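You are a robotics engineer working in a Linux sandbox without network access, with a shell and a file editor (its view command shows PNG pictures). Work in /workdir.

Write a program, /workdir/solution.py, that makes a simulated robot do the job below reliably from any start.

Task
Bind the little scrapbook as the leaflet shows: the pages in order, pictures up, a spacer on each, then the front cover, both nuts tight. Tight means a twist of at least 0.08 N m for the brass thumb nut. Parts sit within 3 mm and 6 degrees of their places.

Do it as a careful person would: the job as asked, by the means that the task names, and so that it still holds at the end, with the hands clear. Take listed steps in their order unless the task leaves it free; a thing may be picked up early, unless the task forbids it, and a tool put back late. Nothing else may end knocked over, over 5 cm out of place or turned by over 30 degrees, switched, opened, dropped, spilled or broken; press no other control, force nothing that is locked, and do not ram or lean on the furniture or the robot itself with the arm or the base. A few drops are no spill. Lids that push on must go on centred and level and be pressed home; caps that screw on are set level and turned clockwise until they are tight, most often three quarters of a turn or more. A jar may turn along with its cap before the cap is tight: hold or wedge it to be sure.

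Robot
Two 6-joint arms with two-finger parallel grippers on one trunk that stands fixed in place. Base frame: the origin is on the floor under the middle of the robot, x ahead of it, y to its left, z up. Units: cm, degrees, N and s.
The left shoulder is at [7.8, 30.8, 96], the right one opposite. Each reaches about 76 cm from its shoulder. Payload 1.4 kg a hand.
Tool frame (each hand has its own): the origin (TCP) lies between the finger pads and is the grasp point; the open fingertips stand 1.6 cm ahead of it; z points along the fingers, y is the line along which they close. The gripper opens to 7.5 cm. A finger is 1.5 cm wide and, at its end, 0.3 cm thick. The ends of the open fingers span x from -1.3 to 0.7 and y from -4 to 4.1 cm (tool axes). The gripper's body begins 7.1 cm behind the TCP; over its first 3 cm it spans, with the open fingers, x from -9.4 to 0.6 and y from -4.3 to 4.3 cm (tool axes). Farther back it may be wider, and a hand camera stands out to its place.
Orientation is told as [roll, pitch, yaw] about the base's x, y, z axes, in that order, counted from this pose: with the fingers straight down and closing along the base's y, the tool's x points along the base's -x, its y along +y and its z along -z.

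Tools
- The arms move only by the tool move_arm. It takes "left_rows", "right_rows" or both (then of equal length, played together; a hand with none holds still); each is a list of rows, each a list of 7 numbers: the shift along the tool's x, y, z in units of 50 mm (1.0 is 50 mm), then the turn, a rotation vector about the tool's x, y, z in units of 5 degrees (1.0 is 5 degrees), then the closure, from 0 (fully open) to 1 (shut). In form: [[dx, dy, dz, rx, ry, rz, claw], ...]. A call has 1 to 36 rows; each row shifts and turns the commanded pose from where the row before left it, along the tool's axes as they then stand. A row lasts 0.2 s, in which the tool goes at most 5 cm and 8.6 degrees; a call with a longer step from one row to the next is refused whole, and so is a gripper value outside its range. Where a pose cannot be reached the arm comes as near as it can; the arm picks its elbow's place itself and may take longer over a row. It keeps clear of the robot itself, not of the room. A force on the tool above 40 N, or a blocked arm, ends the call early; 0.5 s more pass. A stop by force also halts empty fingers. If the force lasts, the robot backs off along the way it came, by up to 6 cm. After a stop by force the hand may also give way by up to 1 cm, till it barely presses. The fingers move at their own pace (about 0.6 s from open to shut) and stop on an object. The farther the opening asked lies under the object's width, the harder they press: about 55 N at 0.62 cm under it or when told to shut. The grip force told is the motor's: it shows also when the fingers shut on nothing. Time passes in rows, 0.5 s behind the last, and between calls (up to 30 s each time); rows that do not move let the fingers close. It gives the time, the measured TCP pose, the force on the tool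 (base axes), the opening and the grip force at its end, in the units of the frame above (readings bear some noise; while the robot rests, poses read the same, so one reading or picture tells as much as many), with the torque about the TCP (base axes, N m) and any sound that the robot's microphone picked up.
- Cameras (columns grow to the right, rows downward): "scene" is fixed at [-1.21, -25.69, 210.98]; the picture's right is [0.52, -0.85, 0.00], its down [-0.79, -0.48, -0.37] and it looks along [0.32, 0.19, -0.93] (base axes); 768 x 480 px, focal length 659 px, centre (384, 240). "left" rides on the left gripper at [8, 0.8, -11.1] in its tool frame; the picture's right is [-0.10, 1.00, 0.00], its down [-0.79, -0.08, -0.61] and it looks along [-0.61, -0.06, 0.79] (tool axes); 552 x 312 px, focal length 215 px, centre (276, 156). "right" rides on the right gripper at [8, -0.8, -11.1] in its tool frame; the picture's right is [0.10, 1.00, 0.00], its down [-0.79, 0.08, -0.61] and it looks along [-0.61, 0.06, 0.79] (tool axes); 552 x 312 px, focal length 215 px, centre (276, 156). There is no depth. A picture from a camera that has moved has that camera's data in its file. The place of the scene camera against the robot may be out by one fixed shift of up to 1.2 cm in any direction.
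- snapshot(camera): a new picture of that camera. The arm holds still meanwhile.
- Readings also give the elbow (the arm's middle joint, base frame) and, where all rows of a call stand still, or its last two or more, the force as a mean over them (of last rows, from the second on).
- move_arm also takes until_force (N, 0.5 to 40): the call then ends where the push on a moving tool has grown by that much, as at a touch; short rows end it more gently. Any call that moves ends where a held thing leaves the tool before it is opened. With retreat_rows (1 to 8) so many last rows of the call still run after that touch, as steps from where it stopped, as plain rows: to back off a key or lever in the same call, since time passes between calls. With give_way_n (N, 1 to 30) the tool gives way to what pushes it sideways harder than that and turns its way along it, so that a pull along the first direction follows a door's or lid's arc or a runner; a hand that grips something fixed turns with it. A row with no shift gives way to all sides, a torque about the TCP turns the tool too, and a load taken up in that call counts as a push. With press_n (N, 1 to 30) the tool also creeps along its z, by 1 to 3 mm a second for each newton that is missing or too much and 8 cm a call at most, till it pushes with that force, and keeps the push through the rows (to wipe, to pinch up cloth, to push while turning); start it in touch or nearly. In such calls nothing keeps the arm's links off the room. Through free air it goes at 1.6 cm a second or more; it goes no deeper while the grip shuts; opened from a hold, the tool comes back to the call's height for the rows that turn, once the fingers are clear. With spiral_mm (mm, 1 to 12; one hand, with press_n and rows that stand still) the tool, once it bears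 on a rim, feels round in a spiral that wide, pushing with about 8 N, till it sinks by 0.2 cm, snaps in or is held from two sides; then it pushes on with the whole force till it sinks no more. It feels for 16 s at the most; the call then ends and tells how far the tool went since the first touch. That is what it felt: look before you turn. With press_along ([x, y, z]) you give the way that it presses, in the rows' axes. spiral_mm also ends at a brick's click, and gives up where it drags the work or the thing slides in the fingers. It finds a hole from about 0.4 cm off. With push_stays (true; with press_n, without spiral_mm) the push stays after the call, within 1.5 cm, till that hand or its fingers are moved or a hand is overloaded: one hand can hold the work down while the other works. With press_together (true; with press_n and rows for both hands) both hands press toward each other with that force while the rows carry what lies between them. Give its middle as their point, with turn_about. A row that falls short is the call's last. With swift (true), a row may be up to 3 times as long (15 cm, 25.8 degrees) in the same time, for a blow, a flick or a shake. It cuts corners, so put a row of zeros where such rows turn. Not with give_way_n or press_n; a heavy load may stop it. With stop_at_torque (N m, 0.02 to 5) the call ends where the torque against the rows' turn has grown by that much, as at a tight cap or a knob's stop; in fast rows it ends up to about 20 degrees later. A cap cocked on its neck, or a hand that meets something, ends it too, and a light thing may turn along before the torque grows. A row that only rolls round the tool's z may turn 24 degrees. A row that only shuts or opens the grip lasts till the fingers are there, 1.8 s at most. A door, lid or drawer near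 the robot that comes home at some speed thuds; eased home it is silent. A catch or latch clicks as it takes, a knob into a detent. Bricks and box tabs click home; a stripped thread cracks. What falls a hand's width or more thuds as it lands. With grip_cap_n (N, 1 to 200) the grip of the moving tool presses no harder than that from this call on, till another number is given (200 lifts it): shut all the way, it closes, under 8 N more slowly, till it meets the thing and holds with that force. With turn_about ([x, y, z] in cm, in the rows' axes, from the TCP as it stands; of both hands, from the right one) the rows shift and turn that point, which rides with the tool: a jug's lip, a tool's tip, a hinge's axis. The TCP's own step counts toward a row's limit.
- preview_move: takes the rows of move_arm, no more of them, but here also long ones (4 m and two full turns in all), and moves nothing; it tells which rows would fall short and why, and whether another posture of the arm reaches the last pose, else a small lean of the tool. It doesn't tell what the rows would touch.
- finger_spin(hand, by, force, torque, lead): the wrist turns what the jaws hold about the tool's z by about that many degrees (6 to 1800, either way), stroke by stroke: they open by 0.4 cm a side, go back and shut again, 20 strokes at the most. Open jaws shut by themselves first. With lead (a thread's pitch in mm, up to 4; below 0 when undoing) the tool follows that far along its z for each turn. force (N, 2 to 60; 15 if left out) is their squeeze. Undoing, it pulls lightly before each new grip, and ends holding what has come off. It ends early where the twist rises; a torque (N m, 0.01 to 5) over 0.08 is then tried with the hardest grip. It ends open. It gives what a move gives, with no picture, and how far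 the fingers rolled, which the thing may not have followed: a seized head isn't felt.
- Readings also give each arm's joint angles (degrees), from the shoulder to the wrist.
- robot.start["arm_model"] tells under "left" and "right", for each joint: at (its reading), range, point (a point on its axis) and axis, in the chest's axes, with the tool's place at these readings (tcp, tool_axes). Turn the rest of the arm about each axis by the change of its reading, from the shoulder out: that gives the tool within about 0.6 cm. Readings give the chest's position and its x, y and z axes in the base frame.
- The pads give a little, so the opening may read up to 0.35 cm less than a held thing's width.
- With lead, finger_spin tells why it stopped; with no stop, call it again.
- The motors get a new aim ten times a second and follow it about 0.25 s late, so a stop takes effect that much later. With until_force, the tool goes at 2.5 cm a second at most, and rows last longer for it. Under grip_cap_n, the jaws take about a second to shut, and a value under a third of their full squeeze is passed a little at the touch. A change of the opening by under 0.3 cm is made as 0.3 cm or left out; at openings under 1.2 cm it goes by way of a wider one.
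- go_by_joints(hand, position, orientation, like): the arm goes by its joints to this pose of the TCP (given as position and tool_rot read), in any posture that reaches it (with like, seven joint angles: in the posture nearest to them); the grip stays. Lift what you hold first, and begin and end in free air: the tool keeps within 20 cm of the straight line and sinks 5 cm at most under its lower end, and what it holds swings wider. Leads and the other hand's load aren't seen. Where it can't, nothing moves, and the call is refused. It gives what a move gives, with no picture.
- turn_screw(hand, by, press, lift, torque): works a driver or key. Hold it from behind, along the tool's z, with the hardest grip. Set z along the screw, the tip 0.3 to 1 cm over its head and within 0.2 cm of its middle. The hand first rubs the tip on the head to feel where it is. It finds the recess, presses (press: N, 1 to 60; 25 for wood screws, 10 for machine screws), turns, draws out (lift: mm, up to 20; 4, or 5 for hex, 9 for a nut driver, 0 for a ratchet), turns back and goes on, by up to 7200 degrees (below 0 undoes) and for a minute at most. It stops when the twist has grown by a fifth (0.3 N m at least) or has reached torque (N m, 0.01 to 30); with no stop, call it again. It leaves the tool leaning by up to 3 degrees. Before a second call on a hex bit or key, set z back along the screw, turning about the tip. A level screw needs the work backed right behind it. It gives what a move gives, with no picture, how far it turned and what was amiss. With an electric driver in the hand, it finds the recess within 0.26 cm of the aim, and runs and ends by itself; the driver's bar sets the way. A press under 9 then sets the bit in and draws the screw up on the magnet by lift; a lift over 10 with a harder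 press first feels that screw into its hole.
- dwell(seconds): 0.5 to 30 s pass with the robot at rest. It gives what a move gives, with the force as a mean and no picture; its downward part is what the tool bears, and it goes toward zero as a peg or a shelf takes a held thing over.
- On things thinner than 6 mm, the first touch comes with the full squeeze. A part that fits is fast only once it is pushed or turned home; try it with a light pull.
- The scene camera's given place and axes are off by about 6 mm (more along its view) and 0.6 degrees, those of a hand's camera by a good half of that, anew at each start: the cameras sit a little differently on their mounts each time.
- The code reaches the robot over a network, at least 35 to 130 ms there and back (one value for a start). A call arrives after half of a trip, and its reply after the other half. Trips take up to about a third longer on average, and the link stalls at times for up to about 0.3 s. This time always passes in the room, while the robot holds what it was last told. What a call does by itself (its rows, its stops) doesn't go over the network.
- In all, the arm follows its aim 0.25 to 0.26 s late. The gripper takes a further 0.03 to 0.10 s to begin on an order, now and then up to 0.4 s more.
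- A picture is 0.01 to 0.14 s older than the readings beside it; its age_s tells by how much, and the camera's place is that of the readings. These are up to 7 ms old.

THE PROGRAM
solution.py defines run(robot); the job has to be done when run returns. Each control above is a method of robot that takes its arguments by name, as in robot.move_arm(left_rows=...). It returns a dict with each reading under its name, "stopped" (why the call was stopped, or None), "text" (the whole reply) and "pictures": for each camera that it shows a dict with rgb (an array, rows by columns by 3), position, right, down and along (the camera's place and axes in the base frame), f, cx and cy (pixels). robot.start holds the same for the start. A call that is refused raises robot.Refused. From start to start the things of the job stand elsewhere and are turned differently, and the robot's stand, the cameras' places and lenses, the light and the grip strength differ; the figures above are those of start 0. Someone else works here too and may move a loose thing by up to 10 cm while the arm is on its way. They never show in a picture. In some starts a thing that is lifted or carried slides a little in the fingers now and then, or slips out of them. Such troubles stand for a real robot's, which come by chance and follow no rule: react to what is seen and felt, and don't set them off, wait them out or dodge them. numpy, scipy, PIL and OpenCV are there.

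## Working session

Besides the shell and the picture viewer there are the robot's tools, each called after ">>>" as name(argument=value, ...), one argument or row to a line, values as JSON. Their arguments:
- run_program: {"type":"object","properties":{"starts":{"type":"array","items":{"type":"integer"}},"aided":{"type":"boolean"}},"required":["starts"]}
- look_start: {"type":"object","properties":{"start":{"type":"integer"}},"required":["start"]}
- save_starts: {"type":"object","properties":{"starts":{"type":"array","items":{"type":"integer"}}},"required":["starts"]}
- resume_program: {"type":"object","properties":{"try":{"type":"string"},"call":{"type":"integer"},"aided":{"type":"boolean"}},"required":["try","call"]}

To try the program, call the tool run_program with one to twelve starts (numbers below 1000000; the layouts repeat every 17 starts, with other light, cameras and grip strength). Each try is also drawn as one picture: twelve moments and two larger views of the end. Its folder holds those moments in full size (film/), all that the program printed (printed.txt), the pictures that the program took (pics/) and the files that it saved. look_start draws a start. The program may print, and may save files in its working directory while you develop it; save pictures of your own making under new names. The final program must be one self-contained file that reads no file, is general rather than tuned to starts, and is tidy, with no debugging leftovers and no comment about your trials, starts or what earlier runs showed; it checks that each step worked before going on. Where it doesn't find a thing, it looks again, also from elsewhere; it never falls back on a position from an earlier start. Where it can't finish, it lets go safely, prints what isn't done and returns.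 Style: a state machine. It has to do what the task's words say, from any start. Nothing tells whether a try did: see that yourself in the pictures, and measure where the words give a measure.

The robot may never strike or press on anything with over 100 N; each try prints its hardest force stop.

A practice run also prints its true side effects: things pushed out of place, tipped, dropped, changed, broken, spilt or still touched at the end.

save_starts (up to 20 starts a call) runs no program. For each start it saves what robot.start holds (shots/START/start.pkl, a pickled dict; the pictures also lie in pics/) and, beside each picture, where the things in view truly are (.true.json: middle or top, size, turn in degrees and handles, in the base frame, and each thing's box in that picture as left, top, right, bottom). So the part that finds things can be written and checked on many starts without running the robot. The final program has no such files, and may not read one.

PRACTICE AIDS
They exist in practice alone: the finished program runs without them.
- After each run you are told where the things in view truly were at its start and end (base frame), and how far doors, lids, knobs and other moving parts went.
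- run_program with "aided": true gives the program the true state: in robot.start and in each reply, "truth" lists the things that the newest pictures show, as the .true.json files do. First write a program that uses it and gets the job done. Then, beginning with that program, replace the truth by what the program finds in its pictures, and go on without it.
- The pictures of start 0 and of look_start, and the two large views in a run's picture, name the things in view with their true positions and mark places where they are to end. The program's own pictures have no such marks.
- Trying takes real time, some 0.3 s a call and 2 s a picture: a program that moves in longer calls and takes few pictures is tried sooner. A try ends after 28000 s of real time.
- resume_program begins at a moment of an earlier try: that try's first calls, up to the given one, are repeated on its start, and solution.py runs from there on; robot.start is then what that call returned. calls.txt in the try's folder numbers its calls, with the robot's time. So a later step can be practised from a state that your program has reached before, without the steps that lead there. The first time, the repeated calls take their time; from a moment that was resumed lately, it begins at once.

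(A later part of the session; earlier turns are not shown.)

```bash
cd /workdir; cat src/g_plan.py
```

```text
# ---------------------------------------------------------------- planning

PAD = np.array([(x, 0, z) for x in np.arange(-2.2, 0.71, 0.05) for z in np.arange(0, 1.69, 0.04)
                if z < 1.95 - x and z < 2.2 + 1.05 * x])
FINGER = np.array([(x, y * (0.3 + 0.16 * (1.68 - z)), z) for y in (0, 1) for z in (1.68, 1.25, 0.5, -0.3, -1.2, -2.4, -4.5)
                   for x in np.linspace(max(z - 2.18, -7), min(1.95 - z, 0.7), int(3.8 - z))])
BODY = np.array([(x, y, z) for y in (-1, 0, 1) for x, y, z in (
    (9.7, 2.2 * y, -9.8), (11.2, 2.2 * y, -11.8), (6.3, 2.2 * y, -12.4), (-9.4, 5 * y, -7.1), (-5, 5 * y, -7.1),
    (0.8, 6 * y, -7.1), (-8.5, 4 * y, -16), (0, 4 * y, -16))])
TRAVEL_HEIGHT = BOOK_HEIGHT + POST_TOP + 4.5
NUT_OPENING, LONGEST_SWEEP = 3.0, 180
SPARE_SPOTS = ((-10.5, -6), (-10.5, -1), (-10.5, -11), (0, -33), (-13.5, 20))
LEANS = range(-40, 41, 4)

Grip = collections.namedtuple('Grip', 'arm hold width opening')


def hand_turn(side, lean):
    """Fingers down, turned by side about the upright, and leant so that the camera goes down."""
    return turn(Z, side) @ turn(Y, -lean) @ FINGERS_DOWN


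def grip_pose(side, lean, tip_level, touch_level):
    """The tool over an origin, with the fingertips at one level and the pads' middle upright over it at another."""
    rot = hand_turn(side, lean)
    pad = PAD @ rot.T
    lift = tip_level - pad[:, 2].min()
    middle = pad[np.abs(pad[:, 2] + lift - touch_level) < 0.1].mean(0)
    return pose(rot, (-middle[0], -middle[1], lift))


def nut_grip(lean):
    return grip_pose(0, lean, 0.4, 0.8)


def cheapest(options, further):
    """The least total cost and its option. Options come with a first cost; further gives the rest for one of them."""
    best = np.inf, None
    for cost, option in sorted(options, key=lambda pair: pair[0]):
        if cost >= best[0]:
            break
        best = min(best, (cost + further(option), option), key=lambda pair: pair[0])
    return best


class Obstacles:
    """Boxes round what the hands must keep off: the things, the board, and the room beyond the board."""

    def __init__(self, scene, spare=None):
        boxes = [(body.pose, solid.corners) for body in scene.bodies if body is not spare for solid in body.shape.solids]
        boxes += [(scene.board.pose, np.array(corners)) for corners in (
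            [(BOARD[1] + 1.5, -60, -5), (60, 60, 25)], [(-10, BOARD[3] + 13, -5), (60, 90, 12)])]
        self.into = np.array([inv(place) for place, _ in boxes])
        self.low, self.high = (np.array([pick(corners, axis=0) for _, corners in boxes]) for pick in (np.min, np.max))

    def distance(self, points):
        local = points @ self.into[:, :3, :3].swapaxes(1, 2) + self.into[:, None, :3, 3]
        return np.maximum(self.low[:, None] - local, local - self.high[:, None]).max(2).min(0)

    def clear(self, tool, opening):
        """Whether the hand stays clear at a pose. The fingertips may come nearest."""
        fingers = np.vstack([(FINGER + opening / 2 * Y) * (1, side, 1) for side in (-1, 1)])
        margins = np.r_[np.clip(0.3 * (1.0 - fingers[:, 2]), 0.07, 0.4), np.full(len(BODY), 0.8)]
        return (self.distance(apply(tool, np.vstack([fingers, BODY]))) > margins).all()

    def ease(self, arm, tools, opening=OPEN):
        """The least joint room over some poses; below zero if one of them can't be taken."""
        room = min(arm.room(tool) for tool in tools)
        return room if room < 0 or all(self.clear(tool, opening) for tool in tools) else -1


def strain(room, least=3):
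    return np.inf if room < least else max(0, 12 - room) ** 2 / 12


def over_posts(pitch, roll):
    """A flat part's pose in the book's axes, its lower hole at no height, its far end raised by pitch."""
    return pose(turn(X, -pitch) @ turn(Y, roll), (0, 0, HOLES[1, 0] * abs(np.sin(np.radians(roll)))))


def plan_threading(scene, obstacles, arm, part, hold, least=3):
    """The cheapest way to carry a flat part down the posts: the cost, and the part's pose at no height."""
    def further(course):
        tools = [scene.book.pose @ raised(course, height) @ hold for height in (POST_TOP + 0.6, scene.stack_top + 0.8)]
        return strain(obstacles.ease(arm, tools), least)

    ways = itertools.product((1, 4, 7), (0, -3, 3, -6, 6, -8, 8), (0,) if part.shape.long else (0, 180))
    return cheapest([((pitch / 4) ** 2 + (roll / 3) ** 2, over_posts(pitch, roll) @ pose(turn(Z, half)))
                     for pitch, roll, half in ways], further)


def plan_view(scene, arm, target, distance):
    """A pose from which the arm's camera has a point in the clear part of its picture, or None."""
    toward, obstacles = target - arm.shoulder, Obstacles(scene)
    facing, best = np.degrees(np.arctan2(toward[1], toward[0])), (np.inf, None)
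    for side, lean in itertools.product((0, -25, 25, -50, 50), (5, 15, 25, 35)):
        rot = hand_turn(facing + side, lean)
        tool = pose(rot, target - rot @ (arm.camera.anchor[:3, 3] + distance * unit(np.array([-0.36, 0, 0.93]))))
        room = obstacles.ease(arm, [tool]) if scene.board_known else arm.room(tool)
        best = min(best, (strain(room) + (side / 40) ** 2 + (lean / 20) ** 2, tool), key=lambda plan: plan[0])
    return best[1]


def plan_sweep(scene, obstacles, arm, post, hold, least=5):
    """The headings, first and last, through which the arm can turn a nut clockwise on a post."""
    sides = range(170, -171, -10)
    tools = ([scene.book.pose @ pose(turn(Z, side), post + height * Z) @ hold for height in (POST_TOP + 0.4, POST_TOP - 0.65)]
             for side in sides)
    free = [obstacles.ease(arm, pair, NUT_OPENING) >= least for pair in tools]
    runs = [[side for side, _ in run] for good, run in itertools.groupby(zip(sides, free), key=lambda pair: pair[1]) if good]
    run = max(runs, key=len, default=[0])
    spare = max(0, run[0] - run[-1] - LONGEST_SWEEP) / 2
    return run[0] - spare, run[-1] + spare


def sweep_cost(sweep, lean):
    first, last = sweep
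    return np.inf if first - last < 30 else 1000 / (first - last) + (lean / 25) ** 2


def plan_strokes(scene, nut, post):
    """The grip and sweep with which a nut on a post is screwed down in the fewest strokes."""
    obstacles = Obstacles(scene, nut)
    sweeps = {(arm, lean): plan_sweep(scene, obstacles, arm, post, nut_grip(lean))
              for arm, lean in itertools.product(scene.arms, range(5, 41, 5))}
    cost, way = cheapest([(way[0].name == 'left', way) for way in sweeps], lambda way: sweep_cost(sweeps[way], way[1]))
    if cost == np.inf:
        raise Setback('no hand can turn the nut')
    return Grip(way[0], nut_grip(way[1]), 2 * NUT_RADIUS, NUT_OPENING), sweeps[way]


def plan_squaring(scene):
    """The grip, told in the book's axes, that closes on both covers at the middle of their long sides."""
    obstacles, width = Obstacles(scene), 2 * scene.back.shape.high[0]
    options = [((lean / 20) ** 2, Grip(arm, pose(at=-6 * Y) @ grip_pose(side, lean, 0.5, 1.5), width, OPEN))
               for arm, side, lean in itertools.product(scene.arms, (-90, 90), LEANS)]
    return cheapest(options, lambda grip: strain(obstacles.ease(
        grip.arm, [scene.book.pose @ raised(grip.hold, height) for height in (0, 3)])))[1]


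def grip_lines(part, any_line):
    """Where the fingers can close on a part: cost, a point at the part's underside, direction, width and thickness."""
    shape, place, width = part.shape, part.pose, 2 * part.shape.high[0]
    if shape.round:
        axis = place[:3, 2]
        ways = [turn(Z, side) @ X for side in range(0, 180, 15)] if abs(axis[2]) > 0.9 else [Z]
        return [(0, part.middle - 0.3 * np.hypot(*axis[:2]) * Z, unit(np.cross(axis, way)), width, 0) for way in ways]
    lines = [(0, place[:3, 3], place[:3, 0], width, shape.thickness)]
    if any_line and shape.long:
        lines += [(0, apply(place, along * Y), place[:3, 0], width, shape.high[2]) for along in (-2.5, -5, -8)]
    elif any_line:
        lines += [(3, place[:3, 3], place[:3, 1], 2 * shape.high[1], shape.thickness)]
    return lines + [(cost + 1, point - abs(way[2]) * width / 2 * Z, unit(way * (1, 1, 0)), width * np.hypot(*way[:2]), thickness)
                    for cost, point, way, width, thickness in lines if any_line and abs(way[2]) > 0.08]


def grips(scene, obstacles, part, leans, any_line):
    """The grips that can be taken on a part, each with its cost and lean."""
    for cost, point, way, width, thickness in grip_lines(part, any_line):
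        if abs(way[2]) > 0.6:
            continue
        across = unit(np.cross(Z, way))
        axes = pose(np.c_[way, across, np.cross(way, across)], point)
        openings = (min(OPEN, width + 2.4), width + 1)
        sizes = list(itertools.product(np.arange(-0.12, thickness - 0.02, 0.11), openings))
        for arm, side, lean in itertools.product(scene.arms, (-90, 90), leans):
            tool = axes @ grip_pose(side, lean, 0, 0.35)
            room = min(arm.room(tool), arm.room(raised(tool, 1.5)))
            for tip, opening in sizes if room > 3 else ():
                if all(obstacles.clear(raised(tool, tip + height), opening) for height in (0, 1.5)):
                    yield (cost + strain(room) + 6 * tip + 2 * (opening < openings[0]) + 1, lean,
                           Grip(arm, inv(part.pose) @ raised(tool, tip), width, opening))
                    break


def plan_flat_grip(scene, part):
    """The grip with which a flat part is best taken straight to the posts; the camera should face their near side."""
    obstacles = Obstacles(scene, part)
    options = [(cost + ((lean - 8) / 10) ** 2 + 6 * part.shape.long * (grip.hold[1, 0] < 0), grip)
               for cost, lean, grip in grips(scene, obstacles, part, LEANS, False)]
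    return cheapest(options, lambda grip: plan_threading(scene, obstacles, grip.arm, part, grip.hold)[0])[1]


def plan_nut_grip(scene, nut, post):
    """The grip with which an upright nut is best taken straight to a post."""
    if tilt(nut.pose) > 10:
        return None
    obstacles = Obstacles(scene, nut)
    turning = functools.cache(lambda arm, lean: 0.3 * sweep_cost(plan_sweep(scene, obstacles, arm, post, nut_grip(lean)), 3 * lean))
    options = [(cost + ((heading(nut.pose @ grip.hold @ pose(FINGERS_DOWN)) - 30) / 60) ** 2, (grip, lean))
               for cost, lean, grip in grips(scene, obstacles, nut, range(0, 41, 5), False)]
    cost, way = cheapest(options, lambda way: turning(way[0].arm, way[1]))
    return way and way[0]


def plan_set_down(scene, obstacles, part, grip):
    """The cheapest way to set a held part down, level and the right way round if it can be: cost and the tool's pose."""
    shape, options = part.shape, []
    corners = np.vstack([solid.corners for solid in shape.solids])
    outline = np.array(list(itertools.product(*(np.linspace(low - 0.5, high + 0.5, int(high - low) + 3)
                                                for low, high in zip(shape.low[:2], shape.high[:2])), [0])))
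    for side, lean in itertools.product(range(-150, 181, 30), LEANS):
        rot = hand_turn(side, lean) @ grip.hold[:3, :3].T
        slope, askew = tilt(rot), abs(heading(rot)) * (not shape.round)
        if not shape.round and not shape.long:
            slope, askew = min(slope, 180 - slope), min(askew, 180 - askew)
        cost, rise = (slope + askew) / 8 + (lean / 40) ** 2, 0.1 - (corners @ rot[2]).min()
        options += [(cost + 3 + 0.1 * index, pose(rot, (*(spot - rot[:2] @ shape.middle), BOARD_LEVEL + rise)))
                    for index, spot in enumerate(SPARE_SPOTS)]
        if slope < 5 and askew < 5 and not shape.round:
            options += [(cost, pose(rot, (*spot, REST_LEVEL + rise))) for spot in (LONG_RESTS if shape.long else SHORT_RESTS)]

    def further(place):
        tool = scene.board.pose @ raised(place, 0.1) @ grip.hold
        cost = strain(obstacles.ease(grip.arm, [tool, raised(tool, 2)], grip.width + 1.4))
        floor = apply(place, outline) * (1, 1, 0) + (apply(place, corners)[:, 2].min() + 0.25) * Z
        return cost if cost < np.inf and obstacles.distance(apply(scene.board.pose, floor)).min() > 0.3 else np.inf

    cost, place = cheapest(options, further)
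    return cost, place if place is None else scene.board.pose @ place @ grip.hold


def plan_relay_grip(scene, part):
    """The grip with which a part that lies badly is best set down anew. A forward lean lets the camera see a nut's face."""
    obstacles = Obstacles(scene, part)
    options = [(cost + (lean / 40) ** 2 + 2 * (lean < 0), grip) for cost, lean, grip in grips(scene, obstacles, part, LEANS[::2], True)]
    best_turn = lambda grip: min(tilt(hand_turn(0, lean) @ grip.hold[:3, :3].T) for lean in LEANS) / 8 * part.shape.round
    options = sorted([(cost + best_turn(grip), grip) for cost, grip in options], key=lambda pair: pair[0])[:25]
    return cheapest(options, lambda grip: plan_set_down(scene, obstacles, part, grip)[0] - best_turn(grip))[1]
```

```bash
cd /workdir; cat src/h_job.py
```

```text
# ---------------------------------------------------------------- the job

ORDER = [name for colour in PAGES for name in (colour + ' page', 'spacer')]
ORDER += ['front cover', 'squaring', 'nut', 'nut', 'retightening', 'squaring']
TABLE_SPOTS = ((47, 6), (47, -12), (38, 15), (56, 0), (38, -25))
BOARD_SPOTS = ((-3, 18), (-3, -14), (-3, -33))
OUTER_SPOTS = ((-14, -8), (6, 2), (4, -24), (-14, -32), (2, -46), (-14, 20), (4, 30), (-14, -48))
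SQUARING_SQUEEZE, FLAT_SQUEEZE, NUT_SQUEEZE, TIGHT_TWIST = 8, 14, 40, 0.15
MOST_SETBACKS, MOST_STROKES = 14, 90


def note(*words):
    pass


class Job:
    """The state machine: each state does one step, checks it and names the next state."""

    def __init__(self, robot):
        self.robot, self.scene = robot, Scene(robot)
        self.todo, self.setbacks, self.chance = list(ORDER), 0, np.random.default_rng(0)
        self.part = self.arm = self.grip = self.after_pick = self.last_place = self.course = self.sweep = None
        self.turned = self.strokes = self.firm_strokes = 0
        self.state = self.start

    def run(self):
        while self.state:
            note('STATE', self.state.__name__, self.part and self.part.name)
            try:
                self.state = self.state()
            except (Setback, self.robot.Refused) as setback:
                note('SETBACK', setback)
                self.setbacks += 1
                if self.setbacks == MOST_SETBACKS:
                    print(f'Giving up: {setback}.')
                self.state = self.recover if self.setbacks < MOST_SETBACKS + 3 else None
        print('Not done: ' + ', '.join(self.todo) if self.todo else 'The scrapbook is bound.')

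    # ---- looking

    def look(self):
        """Looks with the working hand, and tells whether the part at hand is seen."""
        self.scene.look(self.arm, self.part)
        return self.part is None or self.scene.sees(self.part)

    def expect(self, where):
        if not self.look():
            raise Setback(f'the {self.part.name} is not seen {where}')

    def scan(self, spot, distance=32):
        """Looks at a spot for all that is not found yet; after setbacks, from other sides too."""
        scene = self.scene
        spot = spot + self.chance.uniform(-1, 1, 3) * (1, 1, 0) * min(self.setbacks // 2 * 2, 6)
        arms = sorted(scene.arms, key=lambda arm: np.linalg.norm(spot - arm.shoulder), reverse=self.setbacks % 4 == 3)
        views = [(arm, tool) for arm in arms if (tool := plan_view(scene, arm, spot, distance)) is not None]
        if not views:
            return
        arm, tool = views[0]
        self.use(arm)
        arm.travel(tool, TRAVEL_HEIGHT, OPEN)
        view = scene.look(arm) if scene.board_known else scene.find_board(arm.photograph())
        if not scene.board_known:
            return
        if not arm.fingers_found:
            scene.find_fingers(arm, view)
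        scene.review(view)
        if self.part and not self.part.known:
            searches = [scene.search_posts] + [scene.search] * (not self.part.shape.round) + [scene.search_fallen]
            any(search(view, self.part) for search in searches)
        for part in scene.parts:
            if not part.known:
                scene.search(view, part)
        note('scan', arm.fingers_found, [part.name for part in scene.parts if not part.known])

    @property
    def post(self):
        """The foot of the post for the nut at hand: the one that it sits on, or else the farther free one."""
        if self.part.frame.parent is self.scene.book:
            return HOLES[int(self.part.frame.local[0, 3] > 0)]
        return HOLES[int(not any(nut.bound and nut.frame.local[0, 3] > 0 for nut in self.scene.nuts))]

    def holes(self):
        """How far the holes of the part at hand miss their posts sideways, and the heights of the lower and the upper one."""
        place = self.scene.in_book(self.part)
        if self.part.shape.round:
            offsets = place[None, :3, 3] - self.post
        else:
            offsets = np.array(sorted(apply(place, HOLES), key=lambda hole: hole[0])) - HOLES
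        note('holes', offsets.mean(0), offsets[:, 2].max() - offsets[:, 2].min(), self.scene.matches.get(self.part), self.arm.reply[self.arm.name + '_contact_force'][2])
        return np.hypot(*offsets[:, :2].T).max(), offsets[:, 2].min(), offsets[:, 2].max()

    def seated(self):
        miss, _, high = self.holes()
        return miss < 0.3 and high < self.scene.stack_top + 0.22 and tilt(self.scene.in_book(self.part)) < 4

    def threaded(self):
        """Whether the nut at hand is where its thread catches."""
        miss, low, _ = self.holes()
        return miss < 0.22 and low < POST_TOP + 0.08

    # ---- moving

    def park(self, arm):
        side = np.sign(arm.shoulder[1])
        arm.travel(pose(hand_turn(0, 10), (30, 37 * side, 94)), TRAVEL_HEIGHT + 3)

    def use(self, arm):
        if self.arm not in (None, arm):
            self.park(self.arm)
        self.arm = arm

    def take(self, grip):
        if grip is None:
            raise Setback(f'no hand can reach for the {self.todo[0]}')
        self.use(grip.arm)
        self.grip = grip

    def lift(self, height=2.6):
        self.arm.shift(height * np.eye(6)[2], 4)

    def come_over(self, tool, height, opening=None):
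        self.arm.travel(self.arm.within_reach(raised(tool, height)), TRAVEL_HEIGHT, opening)
        self.arm.confirm_aim()

    def come_down(self, frame, hold, hover, tolerance):
        """Lines the hand up over a pose that is told against a frame, then lowers it there."""
        arm = self.arm
        for _ in range(5):
            arm.approach(raised(frame.pose @ hold, hover))
            self.expect('under the hand')
            miss = change_between(arm.pose, raised(frame.pose @ hold, hover))[:3]
            note('hover', miss, self.scene.matches.get(self.part))
            if np.linalg.norm(miss) < tolerance:
                break
        for _ in range(3):
            self.lift(change_between(arm.pose, frame.pose @ hold)[2])
            self.expect('at the hand')
            miss = change_between(arm.pose, frame.pose @ hold)[:3]
            note('down', miss, self.scene.matches.get(self.part))
            if miss[2] > -0.15:
                break
        if np.linalg.norm(miss) > 0.5:
            raise Setback('the hand does not come down where it should')

    def tool_for(self, height):
        """The tool's pose that has the held part on its course over the posts, at a height."""
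        return self.scene.book.pose @ raised(self.course, height) @ inv(self.part.frame.local)

    def plan_course(self):
        scene, hold, obstacles = self.scene, inv(self.part.frame.local), Obstacles(self.scene, self.part)
        if self.part.shape.round:
            ahead = pose(turn(Z, -heading(hold @ pose(FINGERS_DOWN))))
            self.sweep = plan_sweep(scene, obstacles, self.arm, self.post, ahead @ hold, 3)
            cost, self.course = sweep_cost(self.sweep, 0), pose(turn(Z, self.sweep[0]), self.post) @ ahead
        else:
            cost, self.course = plan_threading(scene, obstacles, self.arm, self.part, hold, 0)
        note('course', cost, self.course, self.sweep)
        if cost == np.inf:
            raise Setback(f'the posts are out of reach with this grip on the {self.part.name}')

    def align(self, clearance):
        """Brings the held part to a clearance over the posts. Gives its holes' miss sideways and their true clearance."""
        self.arm.approach(self.tool_for(POST_TOP + clearance))
        self.expect('in the hand')
        miss, low, _ = self.holes()
        return miss, low - POST_TOP

    def push_down(self, depth):
        note('push', depth)
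        self.lift(-depth)
        self.part.loosen(0.02, 2)
        self.look()

    def twist(self, degrees):
        """Turns the hand clockwise about the post, pressing lightly. Tells whether the twist rose."""
        arm, axis, start = self.arm, pose(at=apply(self.scene.book.pose, self.post)), self.arm.pose
        angles = np.linspace(0, degrees, int(abs(degrees) / 7.5) + 2)[1:]
        firm = False
        try:
            arm.glide([raised(axis @ pose(turn(Z, -angle)) @ inv(axis) @ start, -0.7) for angle in angles],
                      grip=NUT_SQUEEZE, stop_at_torque=TIGHT_TWIST)
        except Stopped:
            firm = 'torque' in (arm.reply['stopped'] or '')
            if not firm:
                raise
        if abs(arm.width - 2 * NUT_RADIUS) > 0.3:
            raise Setback('the fingers do not hold the nut')
        self.turned = (heading(start @ inv(arm.pose)) - degrees / 2 + 180) % 360 - 180 + degrees / 2
        note('twist', self.turned, arm.width, firm, arm.reply[arm.name + '_wrist_torque'][2])
        return firm

    def grip_for(self, side, height=0.0):
        """The tool's pose round the nut on its post."""
        return self.scene.book.pose @ pose(turn(Z, side), self.post + (self.part.frame.local[2, 3] + height) * Z) @ self.grip.hold

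    def done(self):
        self.todo.pop(0)
        self.part, self.last_place, self.setbacks = None, None, 0
        self.strokes = self.firm_strokes = 0
        return self.choose

    # ---- states: finding and taking a part

    def start(self):
        for arm in self.scene.arms:
            arm.confirm_aim()
            self.park(arm)
        return self.survey

    def survey(self):
        for spot in TABLE_SPOTS:
            if not self.scene.board_known:
                self.scan(np.array([*spot, BOOK_HEIGHT]))
        if not self.scene.board_known:
            raise Setback('the book is not found')
        for spot in BOARD_SPOTS:
            self.scan(apply(self.scene.board.pose, (*spot, 0)))
        return self.choose

    def choose(self):
        scene = self.scene
        if not self.todo:
            return self.finish
        if self.todo[0] == 'squaring':
            return self.square
        if self.part is None and self.todo[0] == 'retightening':
            self.part, self.firm_strokes = max(scene.nuts, key=lambda nut: nut.frame.local[0, 3]), 1
        elif self.part is None:
            self.part = min((part for part in scene.parts if part.name == self.todo[0] and not part.bound),
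                            key=lambda part: (not part.known, not part.level_known, np.linalg.norm(part.frame.local[:2, 3])))
        part = self.part
        if not part.known:
            return self.find
        self.last_place = part.middle
        if part.frame.parent is scene.book and (part.shape.round or self.seated()):
            return self.reach_nut if part.shape.round else self.check_seat
        grip = plan_nut_grip(scene, part, self.post) if part.shape.round else plan_flat_grip(scene, part)
        self.after_pick = self.carry if grip else self.set_down
        grip = grip or plan_relay_grip(scene, part)
        if grip is None:
            part.forget()
        self.take(grip)
        note('grip', self.arm.name, self.after_pick.__name__, self.grip.hold, self.grip.width, self.grip.opening)
        return self.pick

    def find(self):
        """Looks where the part at hand was last, and then farther and farther round."""
        board, book = self.scene.board.pose, apply(self.scene.book.pose, -3 * Y)
        spots = [book] + [apply(board, (*spot, 0)) for spot in BOARD_SPOTS + OUTER_SPOTS]
        last = book if self.last_place is None else np.r_[self.last_place[:2], BOOK_HEIGHT]
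        for index, spot in enumerate([last] + sorted(spots, key=lambda spot: np.linalg.norm(spot - last))):
            self.scan(spot, 32 if index else 26)
            if self.part is None or self.part.known:
                return self.choose
        raise Setback(f'the {self.part.name} is not found')

    def pick(self):
        scene, arm, part, grip = self.scene, self.arm, self.part, self.grip
        self.come_over(part.pose @ grip.hold, 4, grip.opening)
        view = scene.look(arm, part)
        if not scene.confirm(view, part):
            raise Setback(f'the {part.name} does not lie as it seemed to')
        self.come_down(part.frame, grip.hold, 1.3, 0.16 if part.shape.round else 0.22)
        arm.grip(NUT_SQUEEZE if part.shape.round else FLAT_SQUEEZE)
        closing = np.abs(part.frame.parent.pose[:3, :3].T @ arm.pose[:3, 1])
        part.frame.loosen(0.15 * closing + (0.02, 0.02, 0), 0 if part.shape.round else (0.5, 0.5, 2))
        self.look()
        note('shut', arm.width, arm.reply[arm.name + '_finger_force'], part.frame.local, scene.matches.get(part))
        if abs(arm.width - grip.width) > 0.4:
            raise Setback(f'the fingers did not close on the {part.name}')
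        part.frame.hand_to(arm)
        part.level_known = False
        self.lift()
        self.expect('in the hand')
        note('lifted', arm.width, inv(part.frame.local) @ inv(grip.hold), scene.matches.get(part))
        return self.after_pick

    def set_down(self):
        """Lays the held part on a free place, to take it anew. A nut is turned toward upright on the way."""
        scene, arm, part = self.scene, self.arm, self.part
        grip = self.grip._replace(hold=inv(part.frame.local))
        cost, tool = plan_set_down(scene, Obstacles(scene, part), part, grip)
        if tool is None:
            raise Setback(f'there is no place for the {part.name}')
        hold = inv(scene.board.pose) @ tool
        note('set down', cost, hold @ inv(grip.hold))
        self.come_over(tool, 2)
        for _ in range(2):
            arm.approach(raised(scene.board.pose @ hold, 0.6))
            self.look()
        self.lift(change_between(arm.pose, scene.board.pose @ hold)[2])
        arm.release(min(grip.width + 1.4, OPEN))
        self.last_place = part.middle
        part.forget()
        self.lift()
        self.setbacks += 1
        return self.find if self.setbacks < MOST_SETBACKS else self.finish

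    def carry(self):
        self.plan_course()
        self.come_over(self.tool_for(POST_TOP), 2)
        if self.part.shape.round:
            self.part.shape = CROWN
        self.expect('in the hand')
        self.plan_course()
        return self.set_nut if self.part.shape.round else self.thread

    # ---- states: flat parts

    def thread(self):
        for attempt in range(16):
            miss, clearance = self.align(0.35)
            if miss > 0.08 + 0.01 * min(attempt, 6) or not 0.03 < clearance < 0.6:
                continue
            self.push_down(clearance + 0.9)
            miss, low, high = self.holes()
            if miss < 0.2 and high > POST_TOP - 0.35 and (low < POST_TOP - 0.15 or low > POST_TOP + 0.1):
                self.push_down(0.6)
                miss, low, high = self.holes()
            if miss < 0.3 and high < POST_TOP - 0.2:
                return self.lower
        raise Setback(f'the {self.part.name} does not go on the posts')

    def lower(self):
        scene, part = self.scene, self.part
        gap = self.holes()[1] - scene.stack_top - 0.6
        if gap > 0.3:
            self.push_down(gap)
            self.holes()
        self.arm.release(OPEN)
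        half = 180 * round(heading(self.course) / 180)
        part.frame.put(scene.book, pose(turn(Z, half), scene.stack_top * Z), spread((0.05, 0.05, 0.08), 1))
        self.lift()
        return self.check_seat

    def check_seat(self):
        scene, part = self.scene, self.part
        self.last_place = part.middle
        scene.shake_book()
        if not self.look() or not self.seated():
            part.forget()
            raise Setback(f'the {part.name} does not lie on the stack')
        place = part.frame.local
        note('released', place, scene.matches.get(part))
        part.frame.put(scene.book, pose(turn(Z, heading(place)), (*place[:2, 3], scene.stack_top)), spread(0.03, (0.3, 0.3, 0.6)))
        part.bound = True
        return self.done()

    def square(self):
        """The holes leave the pages some play: a light pinch on both covers lines them all up."""
        scene = self.scene
        self.take(plan_squaring(scene))
        self.come_over(scene.book.pose @ self.grip.hold, 4, OPEN)
        self.look()
        self.come_down(scene.book, self.grip.hold, 2.6, 0.25)
        for _ in range(3):
            self.arm.grip(SQUARING_SQUEEZE)
            width = self.arm.width
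            note('pinch', width)
            self.arm.release(OPEN)
            if width < self.grip.width + 0.3:
                break
            self.lift(0.3)
        self.lift(4)
        for part in scene.stack:
            part.frame.put(scene.book, pose(turn(Z, 180 * round(heading(part.frame.local) / 180)), part.frame.local[2, 3] * Z),
                           spread((0.04, 0.04, 0.03), (0.3, 0.3, 0.6)))
        scene.shake_book()
        self.look()
        note('squared', scene.book.local, scene.stack[-1].frame.local, scene.matches.get(scene.stack[-1]))
        if abs(width - self.grip.width) > 0.3 or not scene.sees(scene.stack[-1]):
            raise Setback('the stack is not squared')
        return self.done()

    # ---- states: nuts

    def set_nut(self):
        """The thread catches as soon as the nut meets the post; lifting it after that would lift the book."""
        for attempt in range(16):
            miss, clearance = self.align(0.6)
            if not self.threaded() and (miss > 0.06 + 0.01 * min(attempt, 6) or clearance > 0.8):
                continue
            for _ in range(3):
                self.push_down(POST_TOP + clearance - THREAD_START + 0.6)
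                miss, low, _ = self.holes()
                if self.threaded():
                    return self.start_thread
                if miss > 0.22:
                    break
                clearance = 0
        raise Setback('the nut does not come over its post')

    def start_thread(self):
        nut, post = self.part, self.post
        self.twist(self.sweep[0] - self.sweep[1])
        self.scene.shake_book()
        self.look()
        if self.holes()[0] > 0.35:
            self.twist(-self.turned)
            raise Setback('the nut has not caught its thread')
        self.arm.release(NUT_OPENING)
        nut.frame.put(self.scene.book, pose(at=post + THREAD_START * Z), spread((0.02, 0.02, 0.05), (1, 1, 0)))
        self.lift()
        return self.reach_nut

    def reach_nut(self):
        scene, nut = self.scene, self.part
        nut.bound, self.last_place = True, nut.middle
        scene.shake_book()
        grip, self.sweep = plan_strokes(scene, nut, self.post)
        self.take(grip)
        note('strokes', self.arm.name, self.sweep, tilt(grip.hold @ pose(FINGERS_DOWN)), nut.frame.local)
        self.come_over(self.grip_for(self.sweep[0] - 30), 2, NUT_OPENING)
        if not self.look():
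            nut.forget()
            raise Setback('the nut is not on its post')
        self.arm.approach(self.grip_for(self.sweep[0] - 30, 1.2))
        return self.regrip

    def regrip(self):
        arm, first = self.arm, self.sweep[0]
        for attempt in range(4):
            now = heading(inv(self.scene.book.pose) @ arm.pose @ inv(self.grip.hold))
            back = [first - 10, first - 20] * int(now > first - 20)
            sides = np.r_[back, np.linspace(min(now, first - 20), first, int(max(first - now, 20) / 7.5) + 2)[1:]]
            arm.glide([self.grip_for(side, 0.3 * min(1, (first - side) / 25)) for side in sides])
            arm.learn_droop(self.grip_for(first))
            self.look()
            miss = change_between(self.grip_for(first), arm.pose)[:3]
            note('back', miss, self.part.frame.local[:3, 3], self.scene.matches.get(self.part))
            if np.hypot(*miss[:2]) < 0.18 + 0.07 * attempt and abs(miss[2]) < 0.22 + 0.03 * attempt:
                return self.stroke
        raise Setback('the fingers do not come round the nut')

    def stroke(self):
        arm, nut = self.arm, self.part
        firm = self.twist(self.sweep[0] - self.sweep[1])
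        arm.release(NUT_OPENING)
        arm.confirm_aim(after_rows=120)
        self.strokes += 1
        self.firm_strokes = 0 if not firm else 1 if self.turned > 30 else self.firm_strokes + 1
        nut.frame.anchor = raised(nut.frame.anchor, -THREAD_PITCH * self.turned / 360)
        nut.frame.loosen((0, 0, 0.01), 0)
        self.scene.shake_book()
        if self.firm_strokes >= 2:
            return self.check_tight
        if self.strokes > MOST_STROKES:
            raise Setback('the nut does not come tight')
        return self.regrip

    def check_tight(self):
        self.lift()
        self.part.frame.loosen((0, 0, 0.1), 0)
        self.expect('on its post')
        note('tight', self.strokes)
        if self.holes()[1] > self.scene.stack_top + 0.25:
            raise Setback('the nut is firm but not down on the cover')
        return self.done()

    # ---- states: ending and recovering

    def finish(self):
        if self.arm:
            self.park(self.arm)

    def recover(self):
        """Gets the hand into free air. A part that it still holds is tried again or set down; one that is gone is sought."""
        arm, part, giving_up = self.arm, self.part, self.setbacks >= MOST_SETBACKS
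        if arm is None:
            return None if giving_up else self.start
        if (part and part.held and arm.opening == 0 and abs(arm.width - self.grip.width) < 0.4
                and not (part.shape.round and self.threaded()) and self.setbacks <= MOST_SETBACKS):
            arm.rise(TRAVEL_HEIGHT)
            return self.after_pick if self.setbacks % 2 and not giving_up and self.look() else self.set_down
        if part and part.held:
            self.last_place = part.middle
            part.forget()
        arm.play([arm.joints + arm.droop], [arm.opening or min(arm.width + 1.4, OPEN)])
        arm.rise(TRAVEL_HEIGHT)
        return self.finish if giving_up else self.find if self.scene.board_known else self.survey


def run(robot):
    Job(robot).run()
```

```bash
cd /workdir; cat src/c_models.py
```

```text
# ---------------------------------------------------------------- models
# A flat part has its origin under the middle between its holes, and y points to its hole end.

UNKNOWN = (np.nan,) * 3
COLOURS = dict(board=(68, 85, 71), table=(130, 110, 88), wood=(155, 127, 87), cradle=(123, 98, 68),
               cover=(110, 66, 42), white=(180, 174, 167), gold=(200, 168, 100), brass=(85, 60, 20),
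               blue=(95, 122, 150), yellow=(190, 163, 78), green=(116, 145, 106), pink=(175, 120, 128),
               spacer=(108, 102, 98), finger=(36, 36, 33))
HOLES = np.array([[-1.8, 0, 0], [1.8, 0, 0]])
HOLE_RADIUS, POST_RADIUS, POST_TOP, BACK_TOP = 0.3, 0.24, 3.5, 0.4
NUT_RADIUS, NUT_HEIGHT, THREAD_START, THREAD_PITCH = 0.81, 1.0, 3.37, 0.08
BOARD = (-17.5, 12.5, -42.7, 33.3)
REST_LEVEL, BOARD_LEVEL, TABLE_LEVEL = 0.0, -1.0, -1.9
BOOK_HEIGHT = 75.4
FAIR_MATCH, GOOD_MATCH, SURE_MATCH = 0.35, 0.62, 0.75
LONG_RESTS = [*itertools.product((-7.5, 1.71), (14.96, 29.46)), (1.71, -16.58)]
SHORT_RESTS = [(-8.0, -18.2 - 5.5 * row) for row in range(4)]


class Solid:
    """A convex solid, perhaps with upright holes and with rectangles printed on its level faces."""

    def __init__(self, corners, colour, holes=(), prints=(), shade=0.8):
        self.corners = np.array(corners, float)
        faces = np.unique(ConvexHull(self.corners).equations.round(7), axis=0)
        self.normals, self.offsets = faces[:, :3], -faces[:, 3]
        self.colour, self.holes, self.prints, self.shade = np.array(colour, float), holes, prints, shade

    def span(self, origin, rays):
        """Where the rays enter and leave, and by which face they enter."""
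        rate = rays @ self.normals.T
        rate[rate == 0] = 1e-12
        reach = (self.offsets - self.normals @ origin) / rate
        entries = np.where(rate < 0, reach, -np.inf)
        return entries.max(1), np.where(rate > 0, reach, np.inf).min(1), entries.argmax(1)

    def cast(self, origin, rays):
        """Which rays hit, at what depth, and the colour there."""
        near, far, face = self.span(origin, rays)
        hit = np.flatnonzero((near < far) & (near > 0))
        entry, leave = (origin + depth[hit, None] * rays[hit] for depth in (near, far))
        level, stopped = np.abs(self.normals[face[hit], 2]) > 0.9, np.ones(len(hit), bool)
        colour = np.tile(self.colour, (len(hit), 1))
        for (x0, x1, y0, y1), ink in self.prints:
            colour[level & (entry[:, 0] > x0) & (entry[:, 0] < x1) & (entry[:, 1] > y0) & (entry[:, 1] < y1)] = ink
        for middle in self.holes:
            enters, leaves = (np.hypot(*(points - middle)[:, :2].T) < HOLE_RADIUS for points in (entry, leave))
            stopped &= ~(enters & leaves)
            level &= ~enters
        colour[~level] *= self.shade
        return hit[stopped], near[hit][stopped], colour[stopped]


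def block(x0, x1, y0, y1, z0, z1, colour, **more):
    return Solid(list(itertools.product((x0, x1), (y0, y1), (z0, z1))), colour, **more)


def rod(middle, radius, z0, z1, colour, **more):
    return Solid(np.vstack([ring(middle + z * Z, radius * 1.005, 24)[:, :3] for z in (z0, z1)]), colour, **more)


def line(start, end, count):
    """Edge points along a line, each with its direction."""
    start, end = np.array(start, float), np.array(end, float)
    return np.c_[start + (np.arange(count)[:, None] + 0.5) / count * (end - start),
                 np.tile(unit(end - start), (count, 1))]


def outline(x0, x1, y0, y1, z, gap=0.55):
    corners = np.array([(x0, y0, z), (x1, y0, z), (x1, y1, z), (x0, y1, z), (x0, y0, z)])
    return np.vstack([line(a, b, int(np.ceil(np.linalg.norm(b - a) / gap))) for a, b in zip(corners, corners[1:])])


def ring(middle, radius, count):
    angle = np.linspace(0, 2 * np.pi, count, endpoint=False)
    out = np.c_[np.cos(angle), np.sin(angle), 0 * angle]
    return np.c_[middle + radius * out, np.cross(Z, out)]


def inset(rectangle, by):
    return tuple(np.add(rectangle, (by, -by, by, -by)))


class Shape:
    """Solids, the edges worth measuring on them, and upright rods whose flanks count as edges too.

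    It counts as seen where more than least_match of its edges match; tips are the ways it may lie after a fall.
    """

    def __init__(self, colour, solids, edges=(), rods=(), thickness=0.0, shiny=False, least_match=GOOD_MATCH, tips=()):
        self.colour, self.solids, self.rods = np.array(colour, float), solids, rods
        self.fixed_edges, self.thickness, self.shiny = np.vstack([np.zeros((0, 6)), *edges]), thickness, shiny
        self.least_match, self.tips = least_match, [np.eye(3), *tips]
        corners = np.vstack([solid.corners for solid in solids])
        self.low, self.high = corners.min(0), corners.max(0)
        self.middle, self.round, self.long = (self.low + self.high) / 2, self.high[0] < 1, self.low[1] < -5
        self.bounds = block(*np.c_[self.low - 0.01, self.high + 0.01].ravel(), UNKNOWN)

    def edges(self, eye):
        edges = [self.fixed_edges]
        for middle, radius, z0, z1, count in self.rods:
            toward = (eye - middle) * (1, 1, 0)
            near = min(radius / np.linalg.norm(toward), 1)
            for side in (-1, 1):
                foot = middle + radius * (near * unit(toward) + side * np.sqrt(1 - near ** 2) * np.cross(Z, unit(toward)))
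                edges.append(line(foot + z0 * Z, foot + z1 * Z, count))
        return np.vstack(edges)

    def turned(self, rot):
        """The pose that turns the shape about its middle."""
        return pose(rot, self.middle - rot @ self.middle)


def hole_rims(z):
    return [ring(middle + z * Z, HOLE_RADIUS, 10) for middle in HOLES]


def both_ways(axis, *angles):
    return [turn(axis, way * angle) for angle in angles for way in (-1, 1)]


def page_shape(colour):
    strip, leaf, frame = (-2.8, 2.8, -1.2, 0.9), (-2.8, 2.8, -10.3, -1.2), (-2.22, 2.22, -9.38, -2.14)
    return Shape(colour, [block(*strip, 0, 0.2, colour, holes=HOLES),
                          block(*leaf, 0, 0.5, colour, prints=[(frame, COLOURS['white']), (inset(frame, 0.2), UNKNOWN)])],
                 [outline(*strip, 0.2, 0.45), outline(*strip, 0, 0.45), outline(*leaf, 0.5), outline(*frame, 0.5), *hole_rims(0.2)],
                 thickness=0.2, tips=both_ways(X, 15, 30) + both_ways(Y, 18, 36))


def spacer_shape():
    strip = (-2.8, 2.8, -0.85, 0.85)
    return Shape(COLOURS['spacer'], [block(*strip, 0, 0.3, COLOURS['spacer'], holes=HOLES)],
                 [outline(*strip, 0.3, 0.35), outline(*strip, 0, 0.35), *hole_rims(0.3)],
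                 thickness=0.3, tips=both_ways(X, 30, 60, 88) + both_ways(Y, 15, 30))


def front_shape():
    brown, cover, frame = COLOURS['cover'], (-2.9, 2.9, -10.5, 1.0), (-1.645, 1.645, -9.14, -2.65)
    prints = [(frame, COLOURS['gold']), (inset(frame, 0.1), brown), ((-2.9, 2.9, -1.14, -1.08), np.multiply(brown, 0.5))]
    return Shape(brown, [block(*cover, 0, 0.4, brown, holes=HOLES, prints=prints)],
                 [outline(*cover, 0.4), outline(*cover, 0), outline(*frame, 0.4), line((-2.9, -1.08, 0.4), (2.9, -1.08, 0.4), 10),
                  *hole_rims(0.4)], thickness=0.4, tips=both_ways(X, 15, 30) + both_ways(Y, 18, 36))


def nut_shape():
    centre = np.zeros(3)
    return Shape(COLOURS['brass'], [rod(centre, NUT_RADIUS, 0.05, NUT_HEIGHT, COLOURS['brass'], shade=0.6)],
                 [ring(0.05 * Z, NUT_RADIUS, 24), ring(NUT_HEIGHT * Z, NUT_RADIUS, 24)],
                 rods=[(centre, NUT_RADIUS, 0.15, NUT_HEIGHT - 0.1, 4)], thickness=NUT_HEIGHT, least_match=0.5,
                 tips=[turn(turn(Z, way) @ X, 40) for way in range(0, 360, 60)]
                 + [turn(turn(Z, way) @ X, 90) for way in range(0, 180, 15)])


def crown_shape():
    """A nut over the book: its flank mirrors the cover, so that only the rim of its top can be relied on."""
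    return Shape(COLOURS['brass'], [rod(np.zeros(3), NUT_RADIUS, 0.05, NUT_HEIGHT, COLOURS['brass'], shade=np.nan)],
                 [ring(NUT_HEIGHT * Z, NUT_RADIUS, 32)], thickness=NUT_HEIGHT, least_match=FAIR_MATCH)


def back_shape():
    cover, sheet = (-2.9, 2.9, -10.5, 1.0), (-2.627, 2.627, -10.238, -1.09)
    return Shape(COLOURS['white'], [block(*cover, 0, BACK_TOP, COLOURS['cover'], prints=[(sheet, COLOURS['white'])])],
                 [outline(*cover, BACK_TOP), outline(*sheet, BACK_TOP)], least_match=FAIR_MATCH)


def cradle_shape():
    cradle = (-3.4, 3.4, -11.0, 1.5)
    solids, edges = [block(*cradle, BOARD_LEVEL, 0, COLOURS['cradle'])], [outline(*cradle, 0)]
    for x, y, (wide, long) in itertools.product(cradle[:2], cradle[2:], ((2.14, 0.435), (0.435, 2.14))):
        stop = (*sorted((x, x - np.sign(x) * wide)), *sorted((y, y - np.sign(y) * long)))
        solids.append(block(*stop, 0, 0.3, COLOURS['wood']))
        edges.append(outline(*stop, 0.3))
    return Shape(COLOURS['cradle'], solids, edges, least_match=FAIR_MATCH)


def posts_shape():
    top = POST_TOP - 0.08
    return Shape(COLOURS['brass'], [rod(foot, POST_RADIUS, BACK_TOP, top, COLOURS['brass'], shade=1) for foot in HOLES],
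                 [ring(foot + top * Z, POST_RADIUS, 8) for foot in HOLES],
                 rods=[(foot, POST_RADIUS, BACK_TOP + 0.2, top - 0.1, 10) for foot in HOLES], shiny=True, least_match=FAIR_MATCH)


def board_shape():
    """The work board that carries the cradle, and the table round it."""
    return Shape(COLOURS['board'],
                 [block(*BOARD, TABLE_LEVEL, BOARD_LEVEL, COLOURS['wood'], prints=[(BOARD, COLOURS['board'])]),
                  block(*inset(BOARD, -20), TABLE_LEVEL - 1, TABLE_LEVEL, COLOURS['table'])],
                 [outline(*BOARD, BOARD_LEVEL, 1.5)], least_match=FAIR_MATCH)


def rests_shape():
    """The pairs of wooden blocks on which the flat parts are laid out."""
    tops = [(x - 1.91, x + 1.91, y + by - 0.41, y + by + 0.41) for x, y in LONG_RESTS for by in (-1.825, -8.235)]
    tops += [(x + by - 0.31, x + by + 0.31, y - 0.51, y + 0.51) for x, y in SHORT_RESTS for by in (-0.9, 0.9)]
    return Shape(COLOURS['wood'], [block(*top, BOARD_LEVEL, REST_LEVEL, COLOURS['wood'], shade=0.4) for top in tops],
                 [outline(*top, REST_LEVEL, 1.1) for top in tops])


def finger_shape(side):
    """One finger, with its pad in the plane y = 0 of the tool's axes."""
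    tip = np.array([(0.7, 0, 1.25), (0.25, 0, 1.68), (-0.5, 0, 1.68), (-4.4, 0, -2.4), (0.7, 0, -2.4),
                    (0.7, 0.14, 1.25), (0.7, 0.95, -2.4), (-4.4, 0.95, -2.4)]) * (1, side, 1)
    root = np.array([(0.9, -0.1, -1.6), (-3.9, -0.1, -1.6), (0.9, 1.0, -1.6), (-3.9, 1.0, -1.6),
                     (1.2, -0.1, -7), (-9.4, -0.1, -7), (1.2, 2.8, -7), (-9.4, 2.8, -7)]) * (1, side, 1)
    return Shape(COLOURS['finger'], [Solid(tip, COLOURS['finger'], shade=1), Solid(root, UNKNOWN)],
                 [line(tip[a], tip[b], count) for a, b, count in ((0, 1, 3), (1, 2, 3), (2, 3, 24), (5, 6, 20))])


def palm_shape():
    return Shape(UNKNOWN, [block(-10, 1.2, -7, 7, -10, -5.2, UNKNOWN), block(-9, 1.2, -4.5, 4.5, -22, -10, UNKNOWN)])


NUT, CROWN = nut_shape(), crown_shape()


class Body:
    """A shape that rides with a frame."""

    def __init__(self, name, shape, frame, offset=np.eye(4)):
        self.name, self.shape, self.frame, self.offset = name, shape, frame, offset

    @property
    def pose(self):
        return self.frame.pose @ self.offset

    @property
    def middle(self):
        return apply(self.pose, self.shape.middle)

    def gap(self, point):
        """About how far a point lies outside the body."""
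        local = apply(inv(self.pose), point)
        return min((solid.normals @ local - solid.offsets).max() for solid in self.shape.solids)
```

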